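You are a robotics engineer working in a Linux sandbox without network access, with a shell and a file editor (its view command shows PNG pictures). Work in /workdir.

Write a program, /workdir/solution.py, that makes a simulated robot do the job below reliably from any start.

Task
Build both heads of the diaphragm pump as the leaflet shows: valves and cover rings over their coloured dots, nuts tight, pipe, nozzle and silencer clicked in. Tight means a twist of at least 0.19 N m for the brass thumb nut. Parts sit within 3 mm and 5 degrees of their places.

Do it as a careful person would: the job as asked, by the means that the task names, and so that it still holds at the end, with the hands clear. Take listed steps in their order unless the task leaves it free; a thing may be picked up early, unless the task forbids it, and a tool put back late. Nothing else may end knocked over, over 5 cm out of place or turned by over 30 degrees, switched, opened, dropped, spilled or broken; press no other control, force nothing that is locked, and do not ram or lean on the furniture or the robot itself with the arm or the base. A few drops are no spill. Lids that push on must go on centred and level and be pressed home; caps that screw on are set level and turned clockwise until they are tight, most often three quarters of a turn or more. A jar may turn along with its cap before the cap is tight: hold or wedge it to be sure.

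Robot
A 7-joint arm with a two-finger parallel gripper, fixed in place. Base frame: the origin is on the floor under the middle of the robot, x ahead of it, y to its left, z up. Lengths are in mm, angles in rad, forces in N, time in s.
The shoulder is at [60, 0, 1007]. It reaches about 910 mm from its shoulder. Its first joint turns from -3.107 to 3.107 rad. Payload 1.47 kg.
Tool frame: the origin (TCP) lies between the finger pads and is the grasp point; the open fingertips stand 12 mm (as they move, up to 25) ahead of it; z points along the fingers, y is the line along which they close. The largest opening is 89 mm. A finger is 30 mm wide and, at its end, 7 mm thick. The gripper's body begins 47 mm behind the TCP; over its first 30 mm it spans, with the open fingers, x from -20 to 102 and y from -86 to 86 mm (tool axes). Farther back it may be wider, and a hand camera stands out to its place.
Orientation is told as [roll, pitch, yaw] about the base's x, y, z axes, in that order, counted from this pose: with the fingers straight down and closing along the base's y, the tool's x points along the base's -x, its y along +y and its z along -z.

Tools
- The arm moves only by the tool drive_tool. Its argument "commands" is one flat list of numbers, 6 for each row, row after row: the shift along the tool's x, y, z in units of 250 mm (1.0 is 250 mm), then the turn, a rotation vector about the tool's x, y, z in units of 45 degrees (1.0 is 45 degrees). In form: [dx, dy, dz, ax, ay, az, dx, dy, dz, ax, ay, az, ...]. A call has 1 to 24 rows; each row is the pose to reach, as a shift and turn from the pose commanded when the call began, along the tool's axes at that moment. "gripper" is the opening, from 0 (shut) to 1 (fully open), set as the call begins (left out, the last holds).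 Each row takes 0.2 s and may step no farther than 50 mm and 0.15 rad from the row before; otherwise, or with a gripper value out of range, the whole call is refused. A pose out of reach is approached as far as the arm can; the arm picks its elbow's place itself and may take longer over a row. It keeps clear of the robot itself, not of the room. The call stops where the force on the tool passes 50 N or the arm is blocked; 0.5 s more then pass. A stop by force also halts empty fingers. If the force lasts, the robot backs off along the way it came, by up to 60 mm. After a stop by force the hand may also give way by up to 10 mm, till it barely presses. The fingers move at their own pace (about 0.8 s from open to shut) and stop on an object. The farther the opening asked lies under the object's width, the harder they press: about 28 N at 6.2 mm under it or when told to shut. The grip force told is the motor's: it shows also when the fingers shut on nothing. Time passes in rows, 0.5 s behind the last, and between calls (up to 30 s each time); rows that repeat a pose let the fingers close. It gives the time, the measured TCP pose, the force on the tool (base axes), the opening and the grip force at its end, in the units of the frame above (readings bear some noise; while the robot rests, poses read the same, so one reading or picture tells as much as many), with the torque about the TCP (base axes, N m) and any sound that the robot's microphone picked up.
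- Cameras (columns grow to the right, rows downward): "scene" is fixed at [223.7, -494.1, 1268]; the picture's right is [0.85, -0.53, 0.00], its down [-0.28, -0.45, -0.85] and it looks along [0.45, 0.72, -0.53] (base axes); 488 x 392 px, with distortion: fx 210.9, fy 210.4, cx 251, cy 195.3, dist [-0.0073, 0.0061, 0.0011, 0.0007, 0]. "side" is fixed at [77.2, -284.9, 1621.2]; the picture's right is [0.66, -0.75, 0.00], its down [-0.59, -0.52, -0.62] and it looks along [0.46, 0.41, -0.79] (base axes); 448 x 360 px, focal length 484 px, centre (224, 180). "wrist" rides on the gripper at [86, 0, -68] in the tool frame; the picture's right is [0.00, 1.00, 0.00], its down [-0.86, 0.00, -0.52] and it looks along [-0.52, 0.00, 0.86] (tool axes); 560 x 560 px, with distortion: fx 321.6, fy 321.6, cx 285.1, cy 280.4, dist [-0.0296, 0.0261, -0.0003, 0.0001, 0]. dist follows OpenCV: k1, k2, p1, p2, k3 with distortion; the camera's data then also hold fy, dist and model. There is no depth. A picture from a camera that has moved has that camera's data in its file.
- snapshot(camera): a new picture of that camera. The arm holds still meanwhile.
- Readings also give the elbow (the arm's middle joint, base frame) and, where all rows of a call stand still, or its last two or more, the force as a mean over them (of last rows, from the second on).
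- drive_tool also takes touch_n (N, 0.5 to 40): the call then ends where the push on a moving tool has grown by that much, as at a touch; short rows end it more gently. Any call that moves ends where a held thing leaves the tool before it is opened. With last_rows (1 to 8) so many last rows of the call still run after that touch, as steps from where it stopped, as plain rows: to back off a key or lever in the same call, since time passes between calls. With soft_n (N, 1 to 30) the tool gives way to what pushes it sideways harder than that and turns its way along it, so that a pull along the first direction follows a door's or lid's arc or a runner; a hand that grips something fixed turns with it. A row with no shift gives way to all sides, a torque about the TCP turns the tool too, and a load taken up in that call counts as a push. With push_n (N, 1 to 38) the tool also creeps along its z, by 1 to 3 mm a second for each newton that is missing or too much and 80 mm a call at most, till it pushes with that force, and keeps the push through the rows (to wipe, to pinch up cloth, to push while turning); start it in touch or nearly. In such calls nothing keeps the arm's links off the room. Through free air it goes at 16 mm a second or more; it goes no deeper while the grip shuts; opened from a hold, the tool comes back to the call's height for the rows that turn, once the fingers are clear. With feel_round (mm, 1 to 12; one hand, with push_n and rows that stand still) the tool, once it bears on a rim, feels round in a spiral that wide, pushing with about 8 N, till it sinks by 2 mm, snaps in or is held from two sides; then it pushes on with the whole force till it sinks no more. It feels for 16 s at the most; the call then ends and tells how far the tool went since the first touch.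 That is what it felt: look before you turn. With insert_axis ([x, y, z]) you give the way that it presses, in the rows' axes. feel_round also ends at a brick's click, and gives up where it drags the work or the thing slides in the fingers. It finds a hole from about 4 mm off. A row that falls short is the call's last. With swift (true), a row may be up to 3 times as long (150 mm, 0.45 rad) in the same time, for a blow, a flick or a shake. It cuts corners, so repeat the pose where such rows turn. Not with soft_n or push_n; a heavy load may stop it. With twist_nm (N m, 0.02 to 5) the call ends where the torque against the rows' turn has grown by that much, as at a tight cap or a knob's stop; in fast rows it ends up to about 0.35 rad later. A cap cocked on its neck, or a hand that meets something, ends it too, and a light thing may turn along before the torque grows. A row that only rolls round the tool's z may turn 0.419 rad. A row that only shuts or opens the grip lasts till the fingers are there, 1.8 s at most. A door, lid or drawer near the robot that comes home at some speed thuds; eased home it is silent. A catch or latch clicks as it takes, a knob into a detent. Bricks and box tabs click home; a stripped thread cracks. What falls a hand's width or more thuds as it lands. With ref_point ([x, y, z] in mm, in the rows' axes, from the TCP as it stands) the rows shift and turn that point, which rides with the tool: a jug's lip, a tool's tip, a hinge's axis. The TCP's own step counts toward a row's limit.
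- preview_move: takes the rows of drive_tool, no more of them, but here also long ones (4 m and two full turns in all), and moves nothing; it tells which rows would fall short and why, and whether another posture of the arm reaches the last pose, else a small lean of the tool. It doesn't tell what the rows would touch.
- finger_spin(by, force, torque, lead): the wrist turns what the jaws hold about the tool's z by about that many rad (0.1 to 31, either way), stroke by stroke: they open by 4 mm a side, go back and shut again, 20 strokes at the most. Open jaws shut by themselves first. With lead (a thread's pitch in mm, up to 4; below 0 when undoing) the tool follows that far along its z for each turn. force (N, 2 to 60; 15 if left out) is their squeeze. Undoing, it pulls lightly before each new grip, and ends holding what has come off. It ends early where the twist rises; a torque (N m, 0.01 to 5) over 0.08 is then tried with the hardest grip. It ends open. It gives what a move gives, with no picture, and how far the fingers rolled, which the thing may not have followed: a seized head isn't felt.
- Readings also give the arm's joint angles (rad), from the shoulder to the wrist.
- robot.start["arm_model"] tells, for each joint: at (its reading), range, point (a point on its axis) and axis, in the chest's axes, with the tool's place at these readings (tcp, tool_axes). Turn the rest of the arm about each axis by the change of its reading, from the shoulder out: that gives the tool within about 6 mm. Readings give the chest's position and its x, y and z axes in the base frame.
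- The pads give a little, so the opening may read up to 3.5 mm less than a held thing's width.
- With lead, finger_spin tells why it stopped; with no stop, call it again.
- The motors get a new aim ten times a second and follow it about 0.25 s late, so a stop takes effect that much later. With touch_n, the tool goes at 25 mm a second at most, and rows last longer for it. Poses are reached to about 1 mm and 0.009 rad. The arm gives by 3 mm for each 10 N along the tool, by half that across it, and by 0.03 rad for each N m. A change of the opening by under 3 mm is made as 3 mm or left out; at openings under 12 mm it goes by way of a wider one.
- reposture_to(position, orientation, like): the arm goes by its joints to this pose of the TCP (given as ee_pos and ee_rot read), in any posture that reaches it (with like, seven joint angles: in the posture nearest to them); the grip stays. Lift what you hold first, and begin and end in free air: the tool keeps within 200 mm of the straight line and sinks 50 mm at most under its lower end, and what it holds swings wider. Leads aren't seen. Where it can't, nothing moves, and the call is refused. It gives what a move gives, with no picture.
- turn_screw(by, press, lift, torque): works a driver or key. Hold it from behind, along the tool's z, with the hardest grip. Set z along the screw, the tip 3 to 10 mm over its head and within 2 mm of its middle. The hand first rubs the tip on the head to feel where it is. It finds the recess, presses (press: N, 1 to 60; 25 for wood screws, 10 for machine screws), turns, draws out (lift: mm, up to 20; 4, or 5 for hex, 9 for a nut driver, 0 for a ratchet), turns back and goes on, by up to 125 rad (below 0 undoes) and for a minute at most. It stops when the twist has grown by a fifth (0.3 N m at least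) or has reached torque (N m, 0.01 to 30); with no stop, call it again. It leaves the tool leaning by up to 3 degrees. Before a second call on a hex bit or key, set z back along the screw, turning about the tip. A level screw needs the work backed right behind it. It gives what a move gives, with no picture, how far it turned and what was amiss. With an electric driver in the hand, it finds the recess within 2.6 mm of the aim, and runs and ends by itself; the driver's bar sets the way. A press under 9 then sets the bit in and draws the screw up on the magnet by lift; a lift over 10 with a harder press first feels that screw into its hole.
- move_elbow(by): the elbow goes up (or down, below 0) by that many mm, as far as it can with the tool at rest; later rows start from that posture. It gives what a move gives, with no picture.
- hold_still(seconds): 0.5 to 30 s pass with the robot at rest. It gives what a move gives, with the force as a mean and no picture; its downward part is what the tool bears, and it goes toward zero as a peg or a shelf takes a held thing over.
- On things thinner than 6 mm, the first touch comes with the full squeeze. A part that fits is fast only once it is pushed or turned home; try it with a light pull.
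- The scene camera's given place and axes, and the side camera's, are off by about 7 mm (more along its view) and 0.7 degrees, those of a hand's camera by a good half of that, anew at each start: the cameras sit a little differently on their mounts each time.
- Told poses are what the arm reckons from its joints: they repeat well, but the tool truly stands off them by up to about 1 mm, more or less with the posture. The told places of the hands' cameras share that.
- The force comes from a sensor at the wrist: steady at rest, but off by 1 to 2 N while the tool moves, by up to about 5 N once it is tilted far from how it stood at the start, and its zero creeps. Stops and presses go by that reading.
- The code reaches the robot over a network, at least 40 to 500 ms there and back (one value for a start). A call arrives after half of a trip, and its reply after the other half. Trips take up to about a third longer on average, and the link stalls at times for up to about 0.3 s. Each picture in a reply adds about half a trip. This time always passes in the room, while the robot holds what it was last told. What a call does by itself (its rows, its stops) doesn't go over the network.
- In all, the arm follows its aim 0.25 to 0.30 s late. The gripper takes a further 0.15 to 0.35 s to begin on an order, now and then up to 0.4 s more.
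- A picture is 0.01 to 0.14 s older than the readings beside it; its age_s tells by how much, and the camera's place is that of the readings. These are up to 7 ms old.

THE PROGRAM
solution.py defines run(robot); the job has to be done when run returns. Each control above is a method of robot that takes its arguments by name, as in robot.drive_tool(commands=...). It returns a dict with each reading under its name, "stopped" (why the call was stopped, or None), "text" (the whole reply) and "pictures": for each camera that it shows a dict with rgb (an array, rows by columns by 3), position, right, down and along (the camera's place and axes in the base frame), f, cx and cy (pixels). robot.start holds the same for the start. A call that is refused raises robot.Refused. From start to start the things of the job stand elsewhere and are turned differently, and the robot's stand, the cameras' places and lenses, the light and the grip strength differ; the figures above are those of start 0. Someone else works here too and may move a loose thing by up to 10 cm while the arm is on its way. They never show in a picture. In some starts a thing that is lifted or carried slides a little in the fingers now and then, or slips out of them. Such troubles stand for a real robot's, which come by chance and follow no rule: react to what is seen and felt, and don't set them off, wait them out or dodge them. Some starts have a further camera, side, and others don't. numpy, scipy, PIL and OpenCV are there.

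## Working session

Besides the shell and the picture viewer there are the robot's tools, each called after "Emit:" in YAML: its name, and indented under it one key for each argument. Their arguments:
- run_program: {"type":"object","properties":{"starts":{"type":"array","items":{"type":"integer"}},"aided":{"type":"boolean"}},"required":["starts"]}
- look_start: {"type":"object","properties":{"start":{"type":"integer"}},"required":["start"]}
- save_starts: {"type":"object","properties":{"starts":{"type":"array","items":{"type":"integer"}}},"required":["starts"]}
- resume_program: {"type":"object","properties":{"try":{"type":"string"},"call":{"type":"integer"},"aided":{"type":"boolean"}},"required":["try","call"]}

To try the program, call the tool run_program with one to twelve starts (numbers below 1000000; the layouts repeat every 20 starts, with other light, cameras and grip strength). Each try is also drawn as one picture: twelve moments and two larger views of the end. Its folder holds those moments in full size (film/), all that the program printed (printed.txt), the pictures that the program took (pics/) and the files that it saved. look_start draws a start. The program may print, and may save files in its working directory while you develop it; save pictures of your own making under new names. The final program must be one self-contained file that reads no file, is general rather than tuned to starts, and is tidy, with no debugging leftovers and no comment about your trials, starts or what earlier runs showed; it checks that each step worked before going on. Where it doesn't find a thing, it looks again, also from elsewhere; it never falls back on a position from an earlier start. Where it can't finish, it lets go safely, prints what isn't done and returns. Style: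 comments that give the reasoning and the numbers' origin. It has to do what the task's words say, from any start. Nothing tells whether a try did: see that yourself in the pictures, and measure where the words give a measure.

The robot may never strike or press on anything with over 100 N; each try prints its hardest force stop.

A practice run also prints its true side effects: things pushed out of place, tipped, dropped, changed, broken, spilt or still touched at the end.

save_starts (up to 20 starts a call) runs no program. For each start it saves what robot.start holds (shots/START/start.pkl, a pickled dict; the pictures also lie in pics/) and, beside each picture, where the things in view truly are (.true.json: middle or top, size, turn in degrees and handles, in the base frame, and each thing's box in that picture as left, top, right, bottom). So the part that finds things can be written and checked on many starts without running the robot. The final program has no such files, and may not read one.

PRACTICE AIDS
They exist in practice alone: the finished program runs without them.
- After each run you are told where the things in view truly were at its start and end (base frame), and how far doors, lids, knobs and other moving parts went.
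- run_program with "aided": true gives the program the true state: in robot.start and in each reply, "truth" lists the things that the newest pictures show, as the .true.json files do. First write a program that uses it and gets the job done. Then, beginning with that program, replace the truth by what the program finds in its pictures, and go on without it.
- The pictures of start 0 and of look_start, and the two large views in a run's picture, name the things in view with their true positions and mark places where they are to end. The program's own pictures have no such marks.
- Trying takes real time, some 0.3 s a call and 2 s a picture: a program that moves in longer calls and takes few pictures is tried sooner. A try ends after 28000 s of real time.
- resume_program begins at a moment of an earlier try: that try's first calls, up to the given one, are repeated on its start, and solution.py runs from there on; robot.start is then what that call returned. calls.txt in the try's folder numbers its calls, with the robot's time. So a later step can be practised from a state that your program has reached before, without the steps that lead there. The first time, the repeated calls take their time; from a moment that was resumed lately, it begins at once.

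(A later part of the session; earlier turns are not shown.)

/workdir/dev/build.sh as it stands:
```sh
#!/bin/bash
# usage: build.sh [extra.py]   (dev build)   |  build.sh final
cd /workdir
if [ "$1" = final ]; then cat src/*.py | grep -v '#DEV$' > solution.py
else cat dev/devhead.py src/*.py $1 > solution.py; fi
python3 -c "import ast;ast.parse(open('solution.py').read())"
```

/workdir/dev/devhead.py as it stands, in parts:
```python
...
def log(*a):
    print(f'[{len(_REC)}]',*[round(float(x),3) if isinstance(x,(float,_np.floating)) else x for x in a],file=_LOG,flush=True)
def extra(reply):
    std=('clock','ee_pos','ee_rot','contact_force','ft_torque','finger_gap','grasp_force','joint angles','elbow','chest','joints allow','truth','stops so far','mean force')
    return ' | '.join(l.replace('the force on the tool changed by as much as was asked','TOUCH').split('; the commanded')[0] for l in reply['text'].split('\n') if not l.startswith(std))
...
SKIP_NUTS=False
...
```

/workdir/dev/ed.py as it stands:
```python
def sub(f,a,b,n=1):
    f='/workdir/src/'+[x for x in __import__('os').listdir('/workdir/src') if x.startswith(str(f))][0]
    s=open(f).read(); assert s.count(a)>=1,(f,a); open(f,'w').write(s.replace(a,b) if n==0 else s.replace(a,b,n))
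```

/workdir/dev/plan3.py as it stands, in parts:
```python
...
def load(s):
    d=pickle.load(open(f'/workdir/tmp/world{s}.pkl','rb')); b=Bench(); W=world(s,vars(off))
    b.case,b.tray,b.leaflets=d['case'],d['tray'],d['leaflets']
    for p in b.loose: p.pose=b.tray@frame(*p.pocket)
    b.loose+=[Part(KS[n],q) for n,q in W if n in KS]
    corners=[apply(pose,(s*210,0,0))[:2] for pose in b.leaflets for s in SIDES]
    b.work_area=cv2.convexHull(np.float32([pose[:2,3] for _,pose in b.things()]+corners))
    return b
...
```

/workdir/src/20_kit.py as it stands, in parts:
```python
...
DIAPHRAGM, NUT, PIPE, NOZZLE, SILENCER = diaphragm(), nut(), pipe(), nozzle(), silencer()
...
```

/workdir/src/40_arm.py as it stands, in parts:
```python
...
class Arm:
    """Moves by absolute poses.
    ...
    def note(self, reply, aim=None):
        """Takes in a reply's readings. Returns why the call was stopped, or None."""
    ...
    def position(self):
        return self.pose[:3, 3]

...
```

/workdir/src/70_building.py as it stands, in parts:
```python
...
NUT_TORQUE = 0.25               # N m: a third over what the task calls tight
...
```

```bash
cd /workdir; sed -n 271,520p src/70_building.py
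```

```text
            raise Trouble(f"the fingers missed the {kind.name}")
        # The fingers push the part along the line on which they close.
        along_fingers = inverse(seen.pose) @ frame(*apply(seen.pose, kind.middle), tool_angles(arm.pose)[0])
        closed = Fit([arm.look()], kind.shape, seen.pose, [1, 2, 0, 0, 0, turn], others, along_fingers)
        log("closed", closed.step * DEG, closed.share)  #DEV
        return closed.pose

    def let_go(self):
        """Opens just enough to draw back, and does so till the part can be seen."""
        arm, part = self.arm, self.part
        self.bench.leave(part, arm.pose @ self.held)
        self.part, arm.holds = None, False
        arm.set_gap(self.grip.release)
        arm.go(self.grip.retreat(part.pose, HOVER + 7) @ arm.aim, 10)

    def put_down(self, pose):
        """Sets the held part on the bench, by touch."""
        self.travel(raised(pose @ inverse(self.held), 15))
        self.measure_held(self.arm.look())
        self.free_force = self.arm.force
        self.arm.move(raised(pose @ inverse(self.held), -3), 1, touch_n=LIGHT_TOUCH)
        log("put down", (self.arm.pose @ self.held - pose)[:3, 3], self.arm.force)  #DEV
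        self.relax()
        self.let_go()

    def move_aside(self, part):
        """Takes a part to a free spot and turns it toward upright; or a neighbour, if that keeps the fingers off it."""
        bench = self.bench
        for part in [part] + bench.neighbours(part):
            plan = bench.plan_aside(part)
            if plan:
                break
        else:
            raise Trouble("no grip gets at the next part")
        grip, start, end = plan
        log("ASIDE", part.kind.name, start[:2, 3], end[:2, 3], np.degrees([lean_of(start), lean_of(end)]))  #DEV
        is_sure = part.is_upright and grip.is_upright and lean_of(end) < 0.01 and not part.kind.below
        self.pick(part, grip, start)
        self.put_down(end)
        part.pose = settled(part.kind, part.pose, bench.z)
        if not is_sure:
            bench.lose(part, part.pose)
            if not self.examine(part, foot_of(part.kind, part.pose)):
                raise Trouble(f"the {part.kind.name} did not stay where it was put")

    # -- Fitting ------------------------------------------------------------

    def lower_into(self, goal, seat):
        """Feeds the held part into its guide, till it rests over goal. Returns whether it has got that far."""
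        arm = self.arm

        def height():
            return arm.position[2] - goal[2, 3]

        arm.go(raised(goal, seat.entry + 3), 4, touch_n=LIGHT_TOUCH)
        self.free_force = arm.force
        arm.move(raised(goal, seat.entry - 4), 0.7, touch_n=LIGHT_TOUCH)
        log("entered", arm.position - goal[:3, 3], arm.force - self.free_force)  #DEV
        if not arm.reply["stopped"]:
            if height() > 20:
                arm.move(raised(goal, 15), 3, touch_n=8)
            arm.move(raised(goal, seat.rest - 4), 1, touch_n=6)
            log("lowered", arm.position - goal[:3, 3], arm.force - self.free_force)  #DEV
        if height() > seat.rest + 2:
            down = arm.pose[:3, :3].T @ [0, 0, -1]
            arm.drive([arm.aim] * 3, push_n=8, feel_round=3, insert_axis=down.tolist())
            log("felt", arm.position - goal[:3, 3], arm.force - self.free_force)  #DEV
        if height() > seat.rest + 2:
            self.press(16, height())
        return height() < seat.rest + 2

    def press(self, limit, travel):
        """Pushes down harder and harder, till something snaps or up to limit N or travel mm.

        The arm bows outward under load, so the aim gives way to the side force.
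        """
        arm = self.arm
        lowest, snaps = arm.position[2] - travel, arm.snaps
        for _ in range(40):
            push = arm.force - self.free_force
            if (arm.snaps > snaps or push[2] > limit - 1 or arm.position[2] < lowest
                    or arm.shift([*GIVE[:2] * push[:2], -min(1.3, GIVE[2] * (limit - push[2]))])):
                break
        log("pressed", arm.snaps > snaps, arm.position[2] - lowest - travel, arm.force - self.free_force)  #DEV
        self.relax()

    def relax(self):
        """Takes the load off the hand, so that it doesn't jump when it opens."""
        for _ in range(4):
            push = self.arm.force - self.free_force
            if np.linalg.norm(push) < 3:
                return
            self.arm.shift(0.9 * GIVE * push)

    def press_from_above(self, part):
        """Clicks in a part that the pads would slide down on: the shut fingers press on its top."""
        arm, hover, snaps = self.arm, self.arm.aim, self.arm.snaps
        arm.set_gap(0)
        for x in (0, -28, 28) if part.kind is PIPE else (0,):
            if arm.snaps == snaps:
                top = apply(part.pose, (x, 0, part.kind.shape.top))
                touching = pose_of(top, hover[:3, :3]) @ frame(z=-tip_reach(0))
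                arm.go(raised(touching, 8), 5, touch_n=LIGHT_TOUCH)
                self.free_force = arm.force
                arm.move(raised(touching, -4), 1, touch_n=LIGHT_TOUCH)
                self.press(SNAP_FORCE, 8)
                arm.go(raised(touching, 20), 10)
        arm.set_gap(part.kind.width + 26)
        arm.go(hover, 10)
        # A part that has twice borne more than any push fit takes was home already.
        part.pressings += 1
        return arm.snaps > snaps or part.pressings > 1

    def tighten(self, nut, grip):
        """Spins the nut down its 1 mm thread; about six turns take it to the cover."""
        arm, hover = self.arm, self.arm.aim
        over_stud = tool_pose(apply(nut.pose, (0, 0, grip.tool[2, 3])), tool_angles(hover)[0])
        arm.go(over_stud, 4, touch_n=LIGHT_TOUCH)
        stopped = None
        for _ in range(5 * (not SKIP_NUTS)):
            stopped = stopped or arm.note(self.robot.finger_spin(by=20, force=25, torque=NUT_TORQUE, lead=1.0))
            log("spin", arm.position, arm.position - over_stud[:3, 3], arm.reply["ft_torque"], extra(arm.reply))  #DEV
        arm.go(at_height(arm.aim, hover[2, 3]), 10)
        arm.glide(hover)
        if SKIP_NUTS: return True  #DEV
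        return "torque" in (stopped or "")

    def fit_part(self, part, plan):
        """Takes a part to its seat, and lowers it in by sight and touch."""
        arm, kind, seat = self.arm, part.kind, plan.sites[1].seat
        log("PART", kind.name, seat.offset, plan.cost, arm.reply["clock"])  #DEV
        self.pick(part, plan.grip, plan.poses[0])
        turned, snaps = inverse(plan.sites[1].pose) @ plan.poses[1], arm.snaps
        hover = raised(plan.poses[1] @ inverse(self.held), seat.entry + 20)
        self.travel(hover)
        for _ in range(3):
            # One picture shows both the part and its seat, so the camera's errors cancel.
            view = arm.look()
            if not self.measure_held(view):
                raise Trouble(f"the {kind.name} hangs askew in the fingers")
            goal = self.measure_seat(view, seat, [(kind.shape, view.tool @ self.held)]) @ turned @ inverse(self.held)
            if self.lower_into(goal, seat):
                break
            log("RETRY", arm.position[2] - goal[2, 3])  #DEV
            arm.go(at_height(arm.pose, goal[2, 3] + seat.entry + 3), 4)
            arm.go(hover, 10, touch_n=8)
        else:
            raise Trouble(f"the {kind.name} would not go in")
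        if kind in PLUGS and arm.snaps == snaps:
            # The fingertips bear on the nozzle's collar; on the others they slip at about 22 N.
            self.press(SNAP_FORCE if kind is NOZZLE else 17, arm.position[2] - goal[2, 3] + 4)
        part.is_fast = arm.snaps > snaps
        self.relax()
        self.let_go()
        self.finish(part, seat, plan.grip)

    def finish(self, part, seat, grip):
        """With the hand hovering over a part in its seat: makes it fast if need be, and checks that it is home."""
        height = self.measure_seated(part, seat)
        if seat.rest and not part.is_fast:
            part.is_fast = self.tighten(part, grip) if part.kind is NUT else self.press_from_above(part)
            height = self.measure_seated(part, seat)
        if part.kind is NUT and SKIP_NUTS: height = 0  #DEV
        if height > TOLERANCE or seat.rest and not part.is_fast:
            part.is_fast = False
            raise Trouble(f"the {part.kind.name} is not home")
        self.bench.take(part)
        self.bench.fitted.append(seat)

    # -- The whole job ------------------------------------------------------

    def do_next(self):
        """One move: finishes a part that is in its seat already, makes room, or fits the next part."""
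        bench = self.bench
        for part in bench.loose:
            seat = bench.seat_under(part)
            plan = Plan([bench.seat_site(seat, part)]) if seat else None
            if plan and plan.grip:
                log("RIGHT THERE", part.kind.name)  #DEV
                pose = at_height(plan.poses[0], part.pose[2, 3])
                self.travel(plan.grip.retreat(pose, HOVER + 7) @ pose @ plan.grip.tool, plan.grip.opening)
                return self.finish(part, seat, plan.grip)
        part, plan = None if bench.fitted else bench.crowded_part(), None
        if part is None:
            part, plan = bench.choose()
        return self.fit_part(part, plan) if plan else self.move_aside(part)

    def free_the_hand(self):
        """After a trouble: a part that is still held is put on a free spot. Either way it has to be looked for."""
        arm, bench, part = self.arm, self.bench, self.part
        if not part:
            return
        arm.holds = False
        arm.note(self.robot.hold_still(seconds=1.5), arm.aim)
        if arm.gap > EMPTY_GAP:
            arm.holds = True
            place = bench.place_for(part, self.grip, resting(part.kind, pose_of((0, 0, 0), part.pose[:3, :3])))
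            self.put_down(part.pose if place is None else place)
            bench.lose(part, part.pose)
        else:
            self.part = None
            bench.lose(part, arm.pose @ self.held)

    def leave_off(self):
        """Sets down whatever is still held, and takes the hand well clear."""
        arm = self.arm
        if arm.holds:
            arm.move(at_height(arm.pose, self.bench.z), 5, touch_n=LIGHT_TOUCH)
            self.let_go()
        self.part = None
        self.rise()
        arm.go(within_reach(raised(arm.aim, 80)))

    def build(self):
        bench, setbacks, is_mapped = self.bench, 0, False
        while bench.open_seats() and setbacks < PATIENCE:
            done = len(bench.fitted)
            try:
                if not is_mapped:
                    self.free_the_hand()
                    self.survey()
                    is_mapped = True
                self.do_next()
                setbacks = 0 if len(bench.fitted) > done else setbacks + 1
            except (Trouble, self.robot.Refused) as trouble:
                print(f"Trouble: {trouble}. Looking again.")
                log("TROUBLE", trouble)  #DEV
                dev_trouble(self)  #DEV
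                setbacks, is_mapped = setbacks + 3, False
        try:
            self.leave_off()
        except (Trouble, self.robot.Refused) as trouble:
            print(f"The hand may not be clear: {trouble}.")
        for seat in (seat for step in bench.steps for seat in step if seat not in bench.fitted):
            print(f"Not done: the {seat.kind.name} at ({seat.offset[0]:.0f}, {seat.offset[1]:.0f}) on the crankcase.")


def run(robot):
    robot = Recorder(robot)  #DEV
    Builder(robot).build()
```

```bash
cd /workdir; grep -h "spin" runs/022_start148/log.txt | cut -c1-330 | head -24; cat dev/x_lay.py; cat dev/x_torque.py; cat dev/sum.py
```

```text
[533] spin [484.3  -28.61 872.83] [-0.43  0.16 -3.81] [-0.04, 0.07, -0.01] fingers rolled: 18.326 | strokes: 7
[534] spin [483.5  -28.71 869.63] [-1.23  0.06 -7.01] [-0.01, 0.04, -0.01] fingers rolled: 15.708 | strokes: 6
[535] spin [484.3  -28.31 869.13] [-0.43  0.46 -7.51] [-0.05, 0.03, -0.01] fingers rolled: 3.63 | strokes: 4 | stopped: the twist at the wrist rose to the torque asked for
[535] spin [484.3  -28.31 869.13] [-0.43  0.46 -7.51] [-0.05, 0.03, -0.01] fingers rolled: 3.63 | strokes: 4 | stopped: the twist at the wrist rose to the torque asked for
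[535] spin [484.3  -28.31 869.13] [-0.43  0.46 -7.51] [-0.05, 0.03, -0.01] fingers rolled: 3.63 | strokes: 4 | stopped: the twist at the wrist rose to the torque asked for
[580] spin [374.8  -21.42 876.33] [-0.8  -0.74 -1.53] [0.07, 0.09, 0.0] fingers rolled: 19.199 | strokes: 7
[581] spin [374.3  -21.02 874.03] [-1.3  -0.34 -3.83] [0.12, 0.11, 0.0] fingers rolled: 15.708 | strokes: 6
[582] spin [374.   -21.62 873.63] [-1.6  -0.94 -4.23] [0.08, 0.14, 0.01] fingers rolled: 2.339 | strokes: 3 | stopped: the twist at the wrist rose to the torque asked for
[582] spin [374.   -21.62 873.63] [-1.6  -0.94 -4.23] [0.08, 0.14, 0.01] fingers rolled: 2.339 | strokes: 3 | stopped: the twist at the wrist rose to the torque asked for
[582] spin [374.   -21.62 873.63] [-1.6  -0.94 -4.23] [0.08, 0.14, 0.01] fingers rolled: 2.339 | strokes: 3 | stopped: the twist at the wrist rose to the torque asked for
[626] spin [379.6   49.79 876.24] [-0.75 -0.23 -0.83] [0.15, 0.07, 0.0] fingers rolled: 16.232 | strokes: 6
[627] spin [380.    49.89 874.04] [-0.35 -0.13 -3.03] [0.13, 0.1, -0.01] fingers rolled: 12.566 | strokes: 5
[628] spin [379.9   50.49 873.64] [-0.45  0.47 -3.43] [0.15, 0.17, -0.01] fingers rolled: 8.552 | strokes: 5 | stopped: the twist at the wrist rose to the torque asked for
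[628] spin [379.9   50.49 873.64] [-0.45  0.47 -3.43] [0.15, 0.17, -0.01] fingers rolled: 8.552 | strokes: 5 | stopped: the twist at the wrist rose to the torque asked for
[628] spin [379.9   50.49 873.64] [-0.45  0.47 -3.43] [0.15, 0.17, -0.01] fingers rolled: 8.552 | strokes: 5 | stopped: the twist at the wrist rose to the torque asked for
[678] spin [489.41  42.08 873.33] [-0.04 -0.15 -3.25] [0.11, 0.2, -0.01] fingers rolled: 18.5 | strokes: 7
[679] spin [489.31  42.68 870.63] [-0.14  0.45 -5.95] [0.08, 0.26, -0.02] fingers rolled: 15.708 | strokes: 6
[680] spin [489.41  42.58 869.63] [-0.04  0.35 -6.95] [0.15, 0.24, 0.0] fingers rolled: 3.613 | strokes: 4 | stopped: the twist at the wrist rose to the torque asked for
[680] spin [489.41  42.58 869.63] [-0.04  0.35 -6.95] [0.15, 0.24, 0.0] fingers rolled: 3.613 | strokes: 4 | stopped: the twist at the wrist rose to the torque asked for
[680] spin [489.41  42.58 869.63] [-0.04  0.35 -6.95] [0.15, 0.24, 0.0] fingers rolled: 3.613 | strokes: 4 | stopped: the twist at the wrist rose to the torque asked for

NAMES={DIAPHRAGM:'diaphragm',BLOCK:'block',GREEN_VALVE:'green check',RED_VALVE:'red check',BLUE_COVER:'blue head',SILVER_COVER:'silver head',NUT:'nut',PIPE:'pipe',NOZZLE:'nozzle',SILENCER:'silencer'}
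JOBS={(461,-58):[GREEN_VALVE,NUT],(500,50):[RED_VALVE,NUT],(654,-40):[PIPE,DIAPHRAGM],(534,-80):[BLUE_COVER,BLOCK]}
def run(robot):
    robot=Recorder(robot); b=Builder(robot); arm,bench=b.arm,b.bench
    b.survey()
    mid=apply(bench.case,(0,50,0))[:2]
    key=min(JOBS,key=lambda k:np.linalg.norm(mid-k)); kinds=JOBS[key]
    if np.linalg.norm(mid-key)>8:
        b.survey=(lambda old,first=[1]: lambda: first.pop() if first else old())(b.survey)
        return b.build()
    def tell(part):
        c=apply(part.pose,part.kind.middle)
        tt=[u for u in _LAST[0].get('truth',[]) if NAMES[part.kind] in u['name']]
        if tt:
            t=min(tt,key=lambda u:np.linalg.norm(np.array(u['centre'])-c)); log('TRUTH',part.kind.name,np.array(t['centre'])-c,t.get('tilt'),np.degrees(lean_of(part.pose)))
    for kind in kinds:
        part=min((p for p in bench.loose if p.kind is kind),key=lambda p:Plan([bench.site_of(p)]).cost)
        try:
            for rest in range(1,len(kind.rests)):
                t0=_time.time()
                source=bench.site_of(part)
                grip,pose=best_way(ways_to_rest(kind)[rest],source) or (None,None)
                if not grip and rest==1:
                    b.move_aside(part); source=bench.site_of(part)
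                    grip,pose=best_way(ways_to_rest(kind)[rest],source) or (None,None)
                if not grip: log('NOTE no way to lay',kind.name,rest); break
                end=bench.place_for(part,grip,pose,rest)
                if end is None: log('NOTE no place',kind.name,rest); break
                start=source.rate(grip)[1]
                log('LAY',kind.name,rest,grip.width,[np.degrees(tool_angles(q@grip.tool)).round() for q in (start,end)],_time.time()-t0)
                b.pick(part,grip,start); b.put_down(end)
                bench.lose(part,settled(kind,part.pose,bench.z))
                if not b.examine(part,foot_of(kind,part.pose)): raise Trouble('not there')
                tell(part)
            for _ in range(4):
                if part.is_upright: break
                b.move_aside(part); tell(part)
        except (Trouble,robot.Refused) as e:
            log('TROUBLE',e); dev_trouble(b)
            try: b.free_the_hand(); b.survey()
            except (Trouble,robot.Refused) as e: log('TROUBLE',e)
    b.leave_off()

def run(robot):
    arm=Arm(robot)
    def nut():
        t=[u for u in robot.snapshot(camera='wrist').get('truth',[]) if 'nut' in u['name']]
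        u=min(t,key=lambda u:np.linalg.norm(np.array(u['centre'])[:2]-arm.position[:2])) if t else {}
        return {k:v for k,v in u.items() if k not in ('name','box','size')}
    print(arm.gap,arm.reply['ft_torque'],nut())
    arm.set_gap(0)
    for k in range(14):
        arm.drive([arm.aim@frame(yaw=0.012 if k<8 else 0.03)]*3)
        r=robot.hold_still(seconds=0.5)
        print(k,r['ft_torque'],r['ee_rot'][2],r['grasp_force'],nut(),r.get('heard'))
        if abs(r['ft_torque'][2])>0.42: break
    arm.set_gap(50)
import sys,re,glob
# compact per-part summary of a run's log
for run in sys.argv[1:]:
  for d in sorted(glob.glob('/workdir/runs/'+run)):
    print('==',d.split('/')[-1]); line=''
    for l in open(d+'/log.txt'):
        m=re.match(r'\[(\d+)\]\s+(.*)',l.rstrip())
        if not m: continue
        n,t=m[1],re.sub(r'\s+',' ',m[2]).replace('[ ','[').replace(' ]',']')
        v=[float(x) for x in re.findall(r'-?\d+\.?\d*(?:e-?\d+)?',t)]
        if t.startswith(('PART','ASIDE','RIGHT')): print(line); line=f'[{n}] '+t.split('[')[0].replace('PART ','')[:18]
        elif t.startswith('seen'): line+=f' s{v[6]:.1f}'
        elif t.startswith('gripped'): line+=f' z{v[2]:+.1f}'
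        elif t.startswith('in hand'): line+=f' h({v[0]:.1f},{v[2]:.1f},{v[4]:.1f}°,{v[6]:.1f})'
        elif t.startswith('entered'): line+=f' e({v[0]:.1f},{v[1]:.1f},{v[2]:.1f})'
        elif t.startswith('lowered'): line+=f' l{v[2]:.1f}'
        elif t.startswith('felt'): line+=f' FELT({v[0]:.1f},{v[1]:.1f},{v[2]:.1f})'
        elif t.startswith('pressed'): line+=f' p{"SNAP" if "True" in t else ""}({v[0]:.1f},{v[3]:.0f}N)'
        elif t.startswith('spin'): line+=f' spin{v[2]:.0f}'+('T' if 'torque' in t else '')
        elif t.startswith('RETRY'): line+=' RETRY'
        elif t.startswith('SEATED'): line+=f' ={v[2]:.1f}/{v[3]:.1f}'
        elif t.startswith(('TROUBLE','NOTE')): line+=f'\n   [{n}] '+t[:110]
    print(line)
```

```bash
cd /workdir; tail -40 runs/023_*/log.txt | cut -c1-220; df -h /workdir | tail -1; du -sh runs
```

```text
[0]    drive 1 {'gripper': 0.0} [485.1 -28.8 868.4] [0. 0. 0.] [ 0.2  0.5 -0.2] 24.0 [-0.04  2.36 -0.85] 
[0]    drive 3 {} [485.1 -28.8 868.4] [0. 0. 0.] [ 0.3 -0.1  0. ] 24.3 [-0.04  2.36 -0.84] 
[0]    drive 3 {} [485.2 -28.8 868.4] [0.1 0.  0. ] [ 0.5 -0.3 -0.1] 24.3 [-0.04  2.36 -0.83] 
[0]    drive 3 {} [485.2 -28.7 868.4] [0.1 0.1 0. ] [0.1 0.3 0.1] 24.3 [-0.04  2.36 -0.81] 
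[0]    drive 3 {} [485.2 -28.8 868.4] [0.1 0.  0. ] [0.3 0.1 0.1] 24.3 [-0.04  2.36 -0.81] 
[0]    drive 3 {} [485.2 -28.8 868.4] [0.1 0.  0. ] [ 0.8 -0.2 -0.2] 24.3 [-0.04  2.36 -0.79] 
[0]    drive 3 {} [485.3 -28.7 868.4] [0.2 0.1 0. ] [ 0.3 -0.2 -0.1] 24.3 [-0.04  2.36 -0.78] 
[0]    drive 3 {} [485.3 -28.7 868.4] [0.2 0.1 0. ] [ 0.6 -0.2 -0.1] 24.3 [-0.04  2.36 -0.77] 
[0]    drive 3 {} [485.3 -28.7 868.4] [0.2 0.1 0. ] [0.5 0.  0.4] 24.3 [-0.04  2.36 -0.76] 
[0]    drive 3 {} [485.5 -28.6 868.3] [ 0.4  0.2 -0.1] [0.9 0.4 0. ] 24.8 [-0.04  2.36 -0.73] 
[0]    drive 3 {} [485.6 -28.6 868.3] [ 0.5  0.2 -0.1] [ 1.1  0.1 -0.4] 24.8 [-0.04  2.36 -0.7 ] 
[0]    drive 3 {} [485.4 -28.7 868.3] [ 0.3  0.1 -0.1] [ 0.9 -0.5 -0.1] 24.8 [-0.04  2.36 -0.67] 
[0]    drive 3 {} [485.5 -28.7 868.3] [ 0.4  0.1 -0.1] [ 1.  -0.6  0. ] 24.8 [-0.04  2.36 -0.64] 
[0]    drive 3 {} [485.6 -28.7 868.3] [ 0.5  0.1 -0.1] [ 1.1 -0.2 -0.3] 24.8 [-0.04  2.36 -0.61] 
[0]    drive 3 {} [485.3 -28.9 868.3] [ 0.2 -0.1 -0.1] [ 1.1 -0.6 -0.2] 24.8 [-0.04  2.36 -0.58] 
[0]    drive 1 {'gripper': 0.5617977528089888} [485.3 -28.9 868.3] [ 0.2 -0.1 -0.1] [ 0.4 -0.4 -0.1] 50.0 [-0.04  2.36 -0.57] 
/dev/vda        252G  4.0G   78G   5% /
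2.5G	runs
```

```bash
cd /workdir; cat runs/023_*/printed.txt | cut -c1-260; ls runs/023_*; tail -5 runs/022_start148/calls.txt | cut -c1-200
```

```text
37.5 [-0.05, 0.03, -0.01] {'centre': [485.0, -29.0, 845.0], 'yaw': -150.0, 'tilt': 0, 'foot_top_z': [838.0, 853.0]}
0 [0.0, 0.02, 0.19] -2.374 27.9 {'centre': [485.0, -29.0, 845.0], 'yaw': -150.0, 'tilt': 0, 'foot_top_z': [838.0, 853.0]} None
1 [0.05, 0.13, 0.02] -2.389 28.0 {'centre': [485.0, -29.0, 845.0], 'yaw': -150.0, 'tilt': 0, 'foot_top_z': [838.0, 853.0]} None
2 [-0.17, 0.0, 0.18] -2.403 27.5 {'centre': [485.0, -29.0, 845.0], 'yaw': -150.0, 'tilt': 0, 'foot_top_z': [838.0, 853.0]} None
3 [-0.04, 0.03, 0.21] -2.409 28.5 {'centre': [485.0, -29.0, 845.0], 'yaw': -150.0, 'tilt': 0, 'foot_top_z': [838.0, 853.0]} None
4 [0.12, 0.1, 0.14] -2.423 28.1 {'centre': [485.0, -29.0, 845.0], 'yaw': -151.0, 'tilt': 0, 'foot_top_z': [838.0, 853.0]} None
5 [0.09, 0.07, 0.05] -2.436 27.2 {'centre': [485.0, -29.0, 845.0], 'yaw': -151.0, 'tilt': 0, 'foot_top_z': [838.0, 853.0]} None
6 [0.12, 0.12, 0.05] -2.449 28.2 {'centre': [485.0, -29.0, 845.0], 'yaw': -151.0, 'tilt': 0, 'foot_top_z': [838.0, 853.0]} None
7 [0.13, 0.1, 0.25] -2.463 27.6 {'centre': [485.0, -29.0, 845.0], 'yaw': -151.0, 'tilt': 0, 'foot_top_z': [838.0, 853.0]} None
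8 [-0.17, 0.03, 0.1] -2.491 27.8 {'centre': [485.0, -29.0, 845.0], 'yaw': -152.0, 'tilt': 0, 'foot_top_z': [838.0, 853.0]} None
9 [0.16, 0.14, 0.14] -2.518 27.9 {'centre': [485.0, -29.0, 845.0], 'yaw': -152.0, 'tilt': 0, 'foot_top_z': [838.0, 853.0]} None
10 [-0.11, 0.07, 0.1] -2.552 27.7 {'centre': [485.0, -29.0, 845.0], 'yaw': -152.0, 'tilt': 0, 'foot_top_z': [838.0, 853.0]} None
11 [0.03, 0.04, 0.23] -2.58 28.3 {'centre': [485.0, -29.0, 845.0], 'yaw': -152.0, 'tilt': 0, 'foot_top_z': [838.0, 853.0]} None
12 [0.19, 0.13, 0.07] -2.608 28.1 {'centre': [485.0, -29.0, 845.0], 'yaw': -153.0, 'tilt': 0, 'foot_top_z': [838.0, 853.0]} None
13 [0.16, 0.09, 0.12] -2.642 28.3 {'centre': [485.0, -29.0, 845.0], 'yaw': -153.0, 'tilt': 0, 'foot_top_z': [838.0, 853.0]} None
calls.txt
film
film.png
log.txt
pics
printed.txt
solution.py
877 1826.0 s drive_tool
878 1828.0 s drive_tool
879 1829.0 s hold_still
880 1829.1 s snapshot
881 1830.7 s drive_tool
```

```bash
cd /workdir; cat > dev/x_torque2.py <<'EOF'

def run(robot):
    arm=Arm(robot)
    def nut():
        t=[u for u in robot.snapshot(camera='wrist').get('truth',[]) if 'nut' in u['name']]
        u=min(t,key=lambda u:np.linalg.norm(np.array(u['centre'])[:2]-arm.position[:2])) if t else {}
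        return u.get('yaw'),u.get('centre')
    print(nut())
    def spin(**kw):
        r=robot.finger_spin(**kw); print(kw,nut(),r['ee_pos'],extra(r),flush=True)
    spin(by=3,force=25,torque=0.25,lead=1.0)
    spin(by=-2.0,force=40)
    for t in (0.05,0.1,0.15,0.2,0.25,0.3,0.35,0.4,0.5,0.6,0.8):
        spin(by=3,force=25,torque=t,lead=1.0)
EOF
dev/build.sh dev/x_torque2.py
```

```text
(no output)
```

Emit:
resume_program:
  try: "022_start148"
  call: 535
  aided: true

```text
start 148: the program ran to its end; ended at 1151 s after 27 calls; force stops 0; side effects: none; picture: runs/024_start148/film.png
truly, at the start (base frame, mm): pump crankcase middle [436.0, 60.0, 784.0], turned -4.0 degrees; black diaphragm middle [501.0, 397.0, 736.0], turned -87.0 degrees; cream valve block middle [355.0, -92.0, 732.0], turned 89.0 degrees; green check valve middle [334.0, 195.0, 730.0], turned -33.0 degrees; red check valve middle [379.0, 277.0, 730.0], turned 180.0 degrees; blue head cover middle [638.0, -221.0, 734.0], turned -80.0 degrees; black diaphragm middle [505.0, 333.0, 736.0], turned -87.0 degrees; cream valve block middle [401.0, -221.0, 732.0], turned -5.0 degrees; green check valve middle [596.0, 209.0, 730.0], turned -122.0 degrees; red check valve middle [629.0, 109.0, 730.0], turned -170.0 degrees; silver head cover middle [493.0, -104.0, 734.0], turned -117.0 degrees; brass thumb nut middle [350.0, 237.0, 727.0], turned 118.0 degrees; brass thumb nut middle [514.0, 200.0, 727.0], turned -58.0 degrees; brass thumb nut middle [378.0, 334.0, 727.0], turned 61.0 degrees; brass thumb nut middle [366.0, 393.0, 727.0], turned -28.0 degrees; copper bridge pipe middle [451.0, 311.0, 751.0], turned -87.0 degrees
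truly, at the end (base frame, mm): pump crankcase middle [436.0, 60.0, 784.0], turned -4.0 degrees; cream valve block middle [378.0, 14.0, 798.0], turned 177.0 degrees; blue head cover middle [378.0, 14.0, 824.0], turned -4.0 degrees; cream valve block middle [488.0, 6.0, 798.0], turned 177.0 degrees; silver head cover middle [488.0, 6.0, 824.0], turned -4.0 degrees; brass thumb nut middle [350.0, 237.0, 727.0], turned 118.0 degrees; brass thumb nut middle [485.0, -29.0, 845.0], turned -154.0 degrees; brass thumb nut middle [378.0, 334.0, 727.0], turned 61.0 degrees; brass thumb nut middle [366.0, 393.0, 727.0], turned -28.0 degrees; copper bridge pipe middle [451.0, 311.0, 751.0], turned -87.0 degrees; green inlet nozzle middle [508.0, 273.0, 747.0], turned -87.0 degrees; red exhaust silencer middle [446.0, 394.0, 752.0], turned -87.0 degrees; diaphragm pump leaflet middle [792.0, 55.0, 853.0], turned -80.0 degrees; grey parts holder middle [477.0, 333.0, 728.0], turned -87.0 degrees
(-150.0, [485.0, -29.0, 845.0])
{'by': 3, 'force': 25, 'torque': 0.25, 'lead': 1.0} (-150.0, [485.0, -29.0, 845.0]) [485.3, -28.6, 868.4] fingers rolled: 0.017 | strokes: 2 | stopped: the twist at the wrist rose to the torque asked for
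{'by': -2.0, 'force': 40} (-37.0, [485.0, -29.0, 846.0]) [484.9, -29.0, 868.9] fingers rolled: -2.007 | strokes: 4
{'by': 3, 'force': 25, 'torque': 0.05, 'lead': 1.0} (-127.0, [485.0, -29.0, 845.0]) [485.1, -29.1, 868.7] fingers rolled: 1.1 | strokes: 3 | stopped: the twist at the wrist rose to the torque asked for
{'by': 3, 'force': 25, 'torque': 0.1, 'lead': 1.0} (-132.0, [485.0, -29.0, 845.0]) [485.2, -29.0, 868.8] fingers rolled: 0.035 | strokes: 2 | stopped: the twist at the wrist rose to the torque asked for
{'by': 3, 'force': 25, 'torque': 0.15, 'lead': 1.0} (-137.0, [485.0, -29.0, 845.0]) [485.4, -29.0, 868.8] fingers rolled: 0.017 | strokes: 2 | stopped: the twist at the wrist rose to the torque asked for
{'by': 3, 'force': 25, 'torque': 0.2, 'lead': 1.0} (-149.0, [485.0, -29.0, 845.0]) [485.6, -29.1, 868.8] fingers rolled: 0.192 | strokes: 2 | stopped: the twist at the wrist rose to the torque asked for
{'by': 3, 'force': 25, 'torque': 0.25, 'lead': 1.0} (-149.0, [485.0, -29.0, 845.0]) [485.4, -29.5, 868.5] fingers rolled: 0.017 | strokes: 2 | stopped: the twist at the wrist rose to the torque asked for
{'by': 3, 'force': 25, 'torque': 0.3, 'lead': 1.0} (-150.0, [485.0, -29.0, 845.0]) [485.5, -29.5, 868.4] fingers rolled: 0.017 | strokes: 2 | stopped: the twist at the wrist rose to the torque asked for
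{'by': 3, 'force': 25, 'torque': 0.35, 'lead': 1.0} (-151.0, [485.0, -29.0, 845.0]) [484.7, -28.4, 868.6] fingers rolled: 3.002 | strokes: 4
{'by': 3, 'force': 25, 'torque': 0.4, 'lead': 1.0} (-152.0, [485.0, -29.0, 845.0]) [485.2, -28.3, 868.5] fingers rolled: 3.002 | strokes: 2
{'by': 3, 'force': 25, 'torque': 0.5, 'lead': 1.0} (-153.0, [485.0, -29.0, 845.0]) [485.1, -28.3, 868.4] fingers rolled: 3.002 | strokes: 4
{'by': 3, 'force': 25, 'torque': 0.6, 'lead': 1.0} (-153.0, [485.0, -29.0, 845.0]) [485.0, -28.5, 868.1] fingers rolled: 3.002 | strokes: 3
{'by': 3, 'force': 25, 'torque': 0.8, 'lead': 1.0} (-154.0, [485.0, -29.0, 845.0]) [484.9, -29.0, 867.9] fingers rolled: 3.002 | strokes: 3
```

```bash
cd /workdir; cat > dev/grips.py <<'EOF'
import pickle,glob,numpy as np
out=[]
for d in sorted(glob.glob('runs/0*_start*/rec.pkl')):
    f=open(d,'rb'); g=[]
    try:
        for _ in range(200):
            n,kw,q=pickle.load(f)
            if q.get('grasp_force',0)>10 and q['finger_gap']>10: g.append(q['grasp_force'])
    except Exception: pass
    if g: out.append((d.split('/')[1].split('start')[1],round(float(np.median(g)),1)))
print(sorted(set(out),key=lambda a:a[1]))
EOF
timeout 500 python3 dev/grips.py
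```

```text
[('111', 27.7), ('108', 27.8), ('120', 27.8), ('1', 27.8), ('119', 27.9), ('132', 27.9), ('128', 27.9), ('61', 27.9), ('73', 27.9), ('121', 27.9), ('69', 27.9), ('136', 27.9), ('103', 27.9), ('78', 27.9), ('131', 27.9), ('124', 27.9), ('129', 27.9), ('148', 27.9), ('66', 27.9), ('105', 27.9), ('1', 27.9), ('133', 27.9), ('72', 27.9), ('123', 28.0)]
```

```bash
cd /workdir; cat dev/ed.py; python3 - <<'EOF'
import sys; sys.path.insert(0,'dev')
from ed import sub
sub(70,'''NUT_TORQUE = 0.25               # N m: a third over what the task calls tight
''','''# N m, call by call: a third over what the task calls tight. The pads slip
# at about 0.3; where they do so sooner, a tenth over will do.
NUT_TORQUES = (0.25, 0.25, 0.25, 0.25, 0.21)
''')
sub(70,'''        for _ in range(5 * (not SKIP_NUTS)):
            stopped = stopped or arm.note(self.robot.finger_spin(by=20, force=25, torque=NUT_TORQUE, lead=1.0))
            log("spin", arm.position, arm.position - over_stud[:3, 3], arm.reply["ft_torque"], extra(arm.reply))  #DEV
''','''        for torque in NUT_TORQUES:
            stopped = arm.note(self.robot.finger_spin(by=20, force=25, torque=torque, lead=1.0))
            log("spin", arm.position, arm.position - over_stud[:3, 3], arm.reply["ft_torque"], extra(arm.reply))  #DEV
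            if stopped:
                break
''')
sub(70,'''        stopped = None
        for torque''','''        for torque''')
sub(70,'''        if SKIP_NUTS: return True  #DEV
''','')
sub(70,'''        if part.kind is NUT and SKIP_NUTS: height = 0  #DEV
''','')
EOF
sed -i '/^SKIP_NUTS/d' dev/devhead.py; grep -n SKIP src/* ; dev/build.sh dev/x_lay.py; grep -n "Grip(kind, tool, width, margin, 8" src/50*; python3 - <<'EOF'
import re
for f in __import__('glob').glob('/workdir/src/*.py'):
    for i,l in enumerate(open(f),1):
        if len(l.rstrip())>120 and not l.rstrip().endswith('#DEV'): print(f[-16:],i,len(l))
EOF
```

```text
def sub(f,a,b,n=1):
    f='/workdir/src/'+[x for x in __import__('os').listdir('/workdir/src') if x.startswith(str(f))][0]
    s=open(f).read(); assert s.count(a)>=1,(f,a); open(f,'w').write(s.replace(a,b) if n==0 else s.replace(a,b,n))
63:            yield Grip(kind, tool, width, margin, 8 + 2 * off_centre + 6 / depth + 0.06 * abs(across))
rc/35_finding.py 190 125
c/50_planning.py 42 123
c/70_building.py 29 122
c/70_building.py 57 126
c/70_building.py 228 128
/src/60_bench.py 85 122
/src/60_bench.py 106 123
/src/60_bench.py 146 122
```

Emit:
run_program:
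  starts: [141,151,144,153]
  aided: true

```text
start 141: the program crashed; ended at 73 s after 54 calls; force stops 0; side effects: none; picture: runs/025_start141/film.png
truly, at the start (base frame, mm): pump crankcase middle [461.0, -58.0, 784.0], turned 10.0 degrees; black diaphragm middle [528.0, 257.0, 736.0], turned -90.0 degrees; cream valve block middle [323.0, -260.0, 732.0], turned 5.0 degrees; green check valve middle [405.0, 187.0, 730.0], turned -120.0 degrees; red check valve middle [351.0, 87.0, 730.0], turned -10.0 degrees; blue head cover middle [492.0, -326.0, 734.0], turned -111.0 degrees; black diaphragm middle [528.0, 193.0, 736.0], turned -90.0 degrees; cream valve block middle [304.0, -88.0, 732.0], turned 178.0 degrees; green check valve middle [337.0, 188.0, 730.0], turned 90.0 degrees; red check valve middle [287.0, -8.0, 730.0], turned -11.0 degrees; silver head cover middle [477.0, -224.0, 734.0], turned -97.0 degrees; brass thumb nut middle [654.0, 244.0, 727.0], turned 161.0 degrees; brass thumb nut middle [608.0, 150.0, 727.0], turned -106.0 degrees; brass thumb nut middle [401.0, 251.0, 727.0], turned -159.0 degrees; brass thumb nut middle [297.0, 168.0, 727.0], turned -117.0 degrees; copper bridge pipe middle [473.0, 174.0, 751.0], turned -90.0 degrees
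truly, at the end (base frame, mm): pump crankcase middle [461.0, -58.0, 784.0], turned 10.0 degrees; black diaphragm middle [528.0, 257.0, 736.0], turned -90.0 degrees; cream valve block middle [323.0, -260.0, 732.0], turned 5.0 degrees; green check valve middle [405.0, 187.0, 730.0], turned -120.0 degrees; red check valve middle [351.0, 87.0, 730.0], turned -10.0 degrees; blue head cover middle [492.0, -326.0, 734.0], turned -111.0 degrees; black diaphragm middle [528.0, 193.0, 736.0], turned -90.0 degrees; cream valve block middle [304.0, -88.0, 732.0], turned 178.0 degrees; green check valve middle [337.0, 188.0, 730.0], turned 90.0 degrees; red check valve middle [287.0, -8.0, 730.0], turned -11.0 degrees; silver head cover middle [477.0, -224.0, 734.0], turned -97.0 degrees; brass thumb nut middle [654.0, 244.0, 727.0], turned 161.0 degrees; brass thumb nut middle [608.0, 150.0, 727.0], turned -106.0 degrees; brass thumb nut middle [401.0, 251.0, 727.0], turned -159.0 degrees; brass thumb nut middle [297.0, 168.0, 727.0], turned -117.0 degrees; copper bridge pipe middle [473.0, 174.0, 751.0], turned -90.0 degrees
Traceback (most recent call last):
  File "solution.py", line 2104, in run
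    b.survey()
    ~~~~~~~~^^
  File "solution.py", line 1683, in survey
    self.calibrate(correction)
    ~~~~~~~~~~~~~~^^^^^^^^^^^^
  File "solution.py", line 1728, in calibrate
    raise Trouble("the camera could not be calibrated")
<run_path>.Trouble: the camera could not be calibrated

start 151: the program ran to its end; ended at 433 s after 270 calls; force stops 0; side effects: none; picture: runs/025_start151/film.png
truly, at the start (base frame, mm): pump crankcase middle [654.0, -40.0, 784.0], turned -6.0 degrees; black diaphragm middle [650.0, 251.0, 736.0], turned -90.0 degrees; cream valve block middle [482.0, -21.0, 732.0], turned 27.0 degrees; green check valve middle [532.0, 307.0, 730.0], turned -126.0 degrees; red check valve middle [442.0, 205.0, 730.0], turned 133.0 degrees; blue head cover middle [581.0, -311.0, 734.0], turned -108.0 degrees; black diaphragm middle [650.0, 187.0, 736.0], turned -90.0 degrees; cream valve block middle [460.0, -269.0, 732.0], turned -162.0 degrees; green check valve middle [452.0, 87.0, 730.0], turned -102.0 degrees; red check valve middle [746.0, 126.0, 730.0], turned 102.0 degrees; silver head cover middle [572.0, -195.0, 734.0], turned -87.0 degrees; brass thumb nut middle [631.0, 344.0, 727.0], turned -78.0 degrees; brass thumb nut middle [505.0, 160.0, 727.0], turned -160.0 degrees; brass thumb nut middle [528.0, 237.0, 727.0], turned 23.0 degrees; brass thumb nut middle [477.0, -112.0, 727.0], turned 34.0 degrees; copper bridge pipe middle [595.0, 168.0, 751.0], turned -90.0 degrees
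truly, at the end (base frame, mm): pump crankcase middle [654.0, -40.0, 784.0], turned -6.0 degrees; black diaphragm middle [649.0, 251.0, 736.0], turned -90.0 degrees; cream valve block middle [482.0, -21.0, 732.0], turned 27.0 degrees; green check valve middle [532.0, 307.0, 730.0], turned -126.0 degrees; red check valve middle [442.0, 205.0, 730.0], turned 133.0 degrees; blue head cover middle [581.0, -311.0, 734.0], turned -108.0 degrees; black diaphragm middle [521.0, 100.0, 731.0], turned 39.0 degrees; cream valve block middle [460.0, -269.0, 732.0], turned -162.0 degrees; green check valve middle [452.0, 87.0, 730.0], turned -102.0 degrees; red check valve middle [746.0, 126.0, 730.0], turned 102.0 degrees; silver head cover middle [572.0, -195.0, 734.0], turned -87.0 degrees; brass thumb nut middle [631.0, 344.0, 727.0], turned -78.0 degrees; brass thumb nut middle [505.0, 160.0, 727.0], turned -160.0 degrees; brass thumb nut middle [528.0, 237.0, 727.0], turned 23.0 degrees; brass thumb nut middle [477.0, -112.0, 727.0], turned 34.0 degrees; copper bridge pipe middle [560.0, 39.0, 747.0], turned -180.0 degrees

start 144: the program ran to its end; ended at 457 s after 251 calls; force stops 0; side effects: none; picture: runs/025_start144/film.png
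truly, at the start (base frame, mm): pump crankcase middle [500.0, 50.0, 784.0], turned -90.0 degrees; black diaphragm middle [492.0, 369.0, 736.0], turned -83.0 degrees; cream valve block middle [328.0, -31.0, 732.0], turned -116.0 degrees; green check valve middle [289.0, 355.0, 730.0], turned -134.0 degrees; red check valve middle [293.0, 235.0, 730.0], turned -2.0 degrees; blue head cover middle [508.0, -207.0, 734.0], turned -97.0 degrees; black diaphragm middle [499.0, 305.0, 736.0], turned -83.0 degrees; cream valve block middle [358.0, -210.0, 732.0], turned 112.0 degrees; green check valve middle [299.0, 191.0, 730.0], turned 104.0 degrees; red check valve middle [654.0, 417.0, 730.0], turned 38.0 degrees; silver head cover middle [475.0, -107.0, 734.0], turned -103.0 degrees; brass thumb nut middle [281.0, 85.0, 727.0], turned 88.0 degrees; brass thumb nut middle [420.0, 171.0, 727.0], turned -144.0 degrees; brass thumb nut middle [467.0, 473.0, 727.0], turned -56.0 degrees; brass thumb nut middle [366.0, 261.0, 727.0], turned -28.0 degrees; copper bridge pipe middle [447.0, 280.0, 751.0], turned -83.0 degrees
truly, at the end (base frame, mm): pump crankcase middle [500.0, 50.0, 784.0], turned -90.0 degrees; black diaphragm middle [492.0, 369.0, 736.0], turned -83.0 degrees; cream valve block middle [328.0, -31.0, 732.0], turned -116.0 degrees; green check valve middle [289.0, 355.0, 730.0], turned -134.0 degrees; red check valve middle [619.0, 303.0, 730.0], turned 66.0 degrees; blue head cover middle [508.0, -207.0, 734.0], turned -97.0 degrees; black diaphragm middle [499.0, 305.0, 736.0], turned -83.0 degrees; cream valve block middle [358.0, -210.0, 732.0], turned 112.0 degrees; green check valve middle [299.0, 191.0, 730.0], turned 104.0 degrees; red check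 valve middle [654.0, 417.0, 730.0], turned 38.0 degrees; silver head cover middle [475.0, -107.0, 734.0], turned -103.0 degrees; brass thumb nut middle [281.0, 85.0, 727.0], turned 88.0 degrees; brass thumb nut middle [420.0, 171.0, 727.0], turned -144.0 degrees; brass thumb nut middle [560.0, 160.0, 727.0], turned -34.0 degrees; brass thumb nut middle [366.0, 261.0, 727.0], turned -28.0 degrees; copper bridge pipe middle [447.0, 280.0, 751.0], turned -83.0 degrees

start 153: the program ran to its end; ended at 610 s after 378 calls; force stops 0; side effects: none; picture: runs/025_start153/film.png
truly, at the start (base frame, mm): pump crankcase middle [534.0, -79.0, 784.0], turned -180.0 degrees; black diaphragm middle [599.0, 235.0, 736.0], turned -84.0 degrees; cream valve block middle [378.0, -223.0, 732.0], turned 60.0 degrees; green check valve middle [355.0, 202.0, 730.0], turned -127.0 degrees; red check valve middle [383.0, -30.0, 730.0], turned -93.0 degrees; blue head cover middle [557.0, -363.0, 734.0], turned -74.0 degrees; black diaphragm middle [606.0, 171.0, 736.0], turned -84.0 degrees; cream valve block middle [433.0, -353.0, 732.0], turned 80.0 degrees; green check valve middle [684.0, 283.0, 730.0], turned 85.0 degrees; red check valve middle [489.0, 144.0, 730.0], turned -86.0 degrees; silver head cover middle [586.0, -248.0, 734.0], turned -110.0 degrees; brass thumb nut middle [483.0, 199.0, 727.0], turned 1.0 degrees; brass thumb nut middle [406.0, 130.0, 727.0], turned 104.0 degrees; brass thumb nut middle [431.0, 208.0, 727.0], turned -1.0 degrees; brass thumb nut middle [396.0, 29.0, 727.0], turned -8.0 degrees; copper bridge pipe middle [553.0, 146.0, 751.0], turned -84.0 degrees
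truly, at the end (base frame, mm): pump crankcase middle [534.0, -79.0, 784.0], turned -180.0 degrees; black diaphragm middle [599.0, 235.0, 736.0], turned -84.0 degrees; cream valve block middle [419.0, -219.0, 732.0], turned -22.0 degrees; green check valve middle [355.0, 202.0, 730.0], turned -127.0 degrees; red check valve middle [383.0, -30.0, 730.0], turned -93.0 degrees; blue head cover middle [458.0, 80.0, 734.0], turned 45.0 degrees; black diaphragm middle [606.0, 171.0, 736.0], turned -84.0 degrees; cream valve block middle [433.0, -353.0, 732.0], turned 80.0 degrees; green check valve middle [684.0, 283.0, 730.0], turned 85.0 degrees; red check valve middle [489.0, 144.0, 730.0], turned -86.0 degrees; silver head cover middle [586.0, -248.0, 734.0], turned -110.0 degrees; brass thumb nut middle [483.0, 199.0, 727.0], turned 1.0 degrees; brass thumb nut middle [406.0, 130.0, 727.0], turned 104.0 degrees; brass thumb nut middle [431.0, 208.0, 727.0], turned -1.0 degrees; brass thumb nut middle [396.0, 29.0, 727.0], turned -8.0 degrees; copper bridge pipe middle [553.0, 146.0, 751.0], turned -84.0 degrees
```

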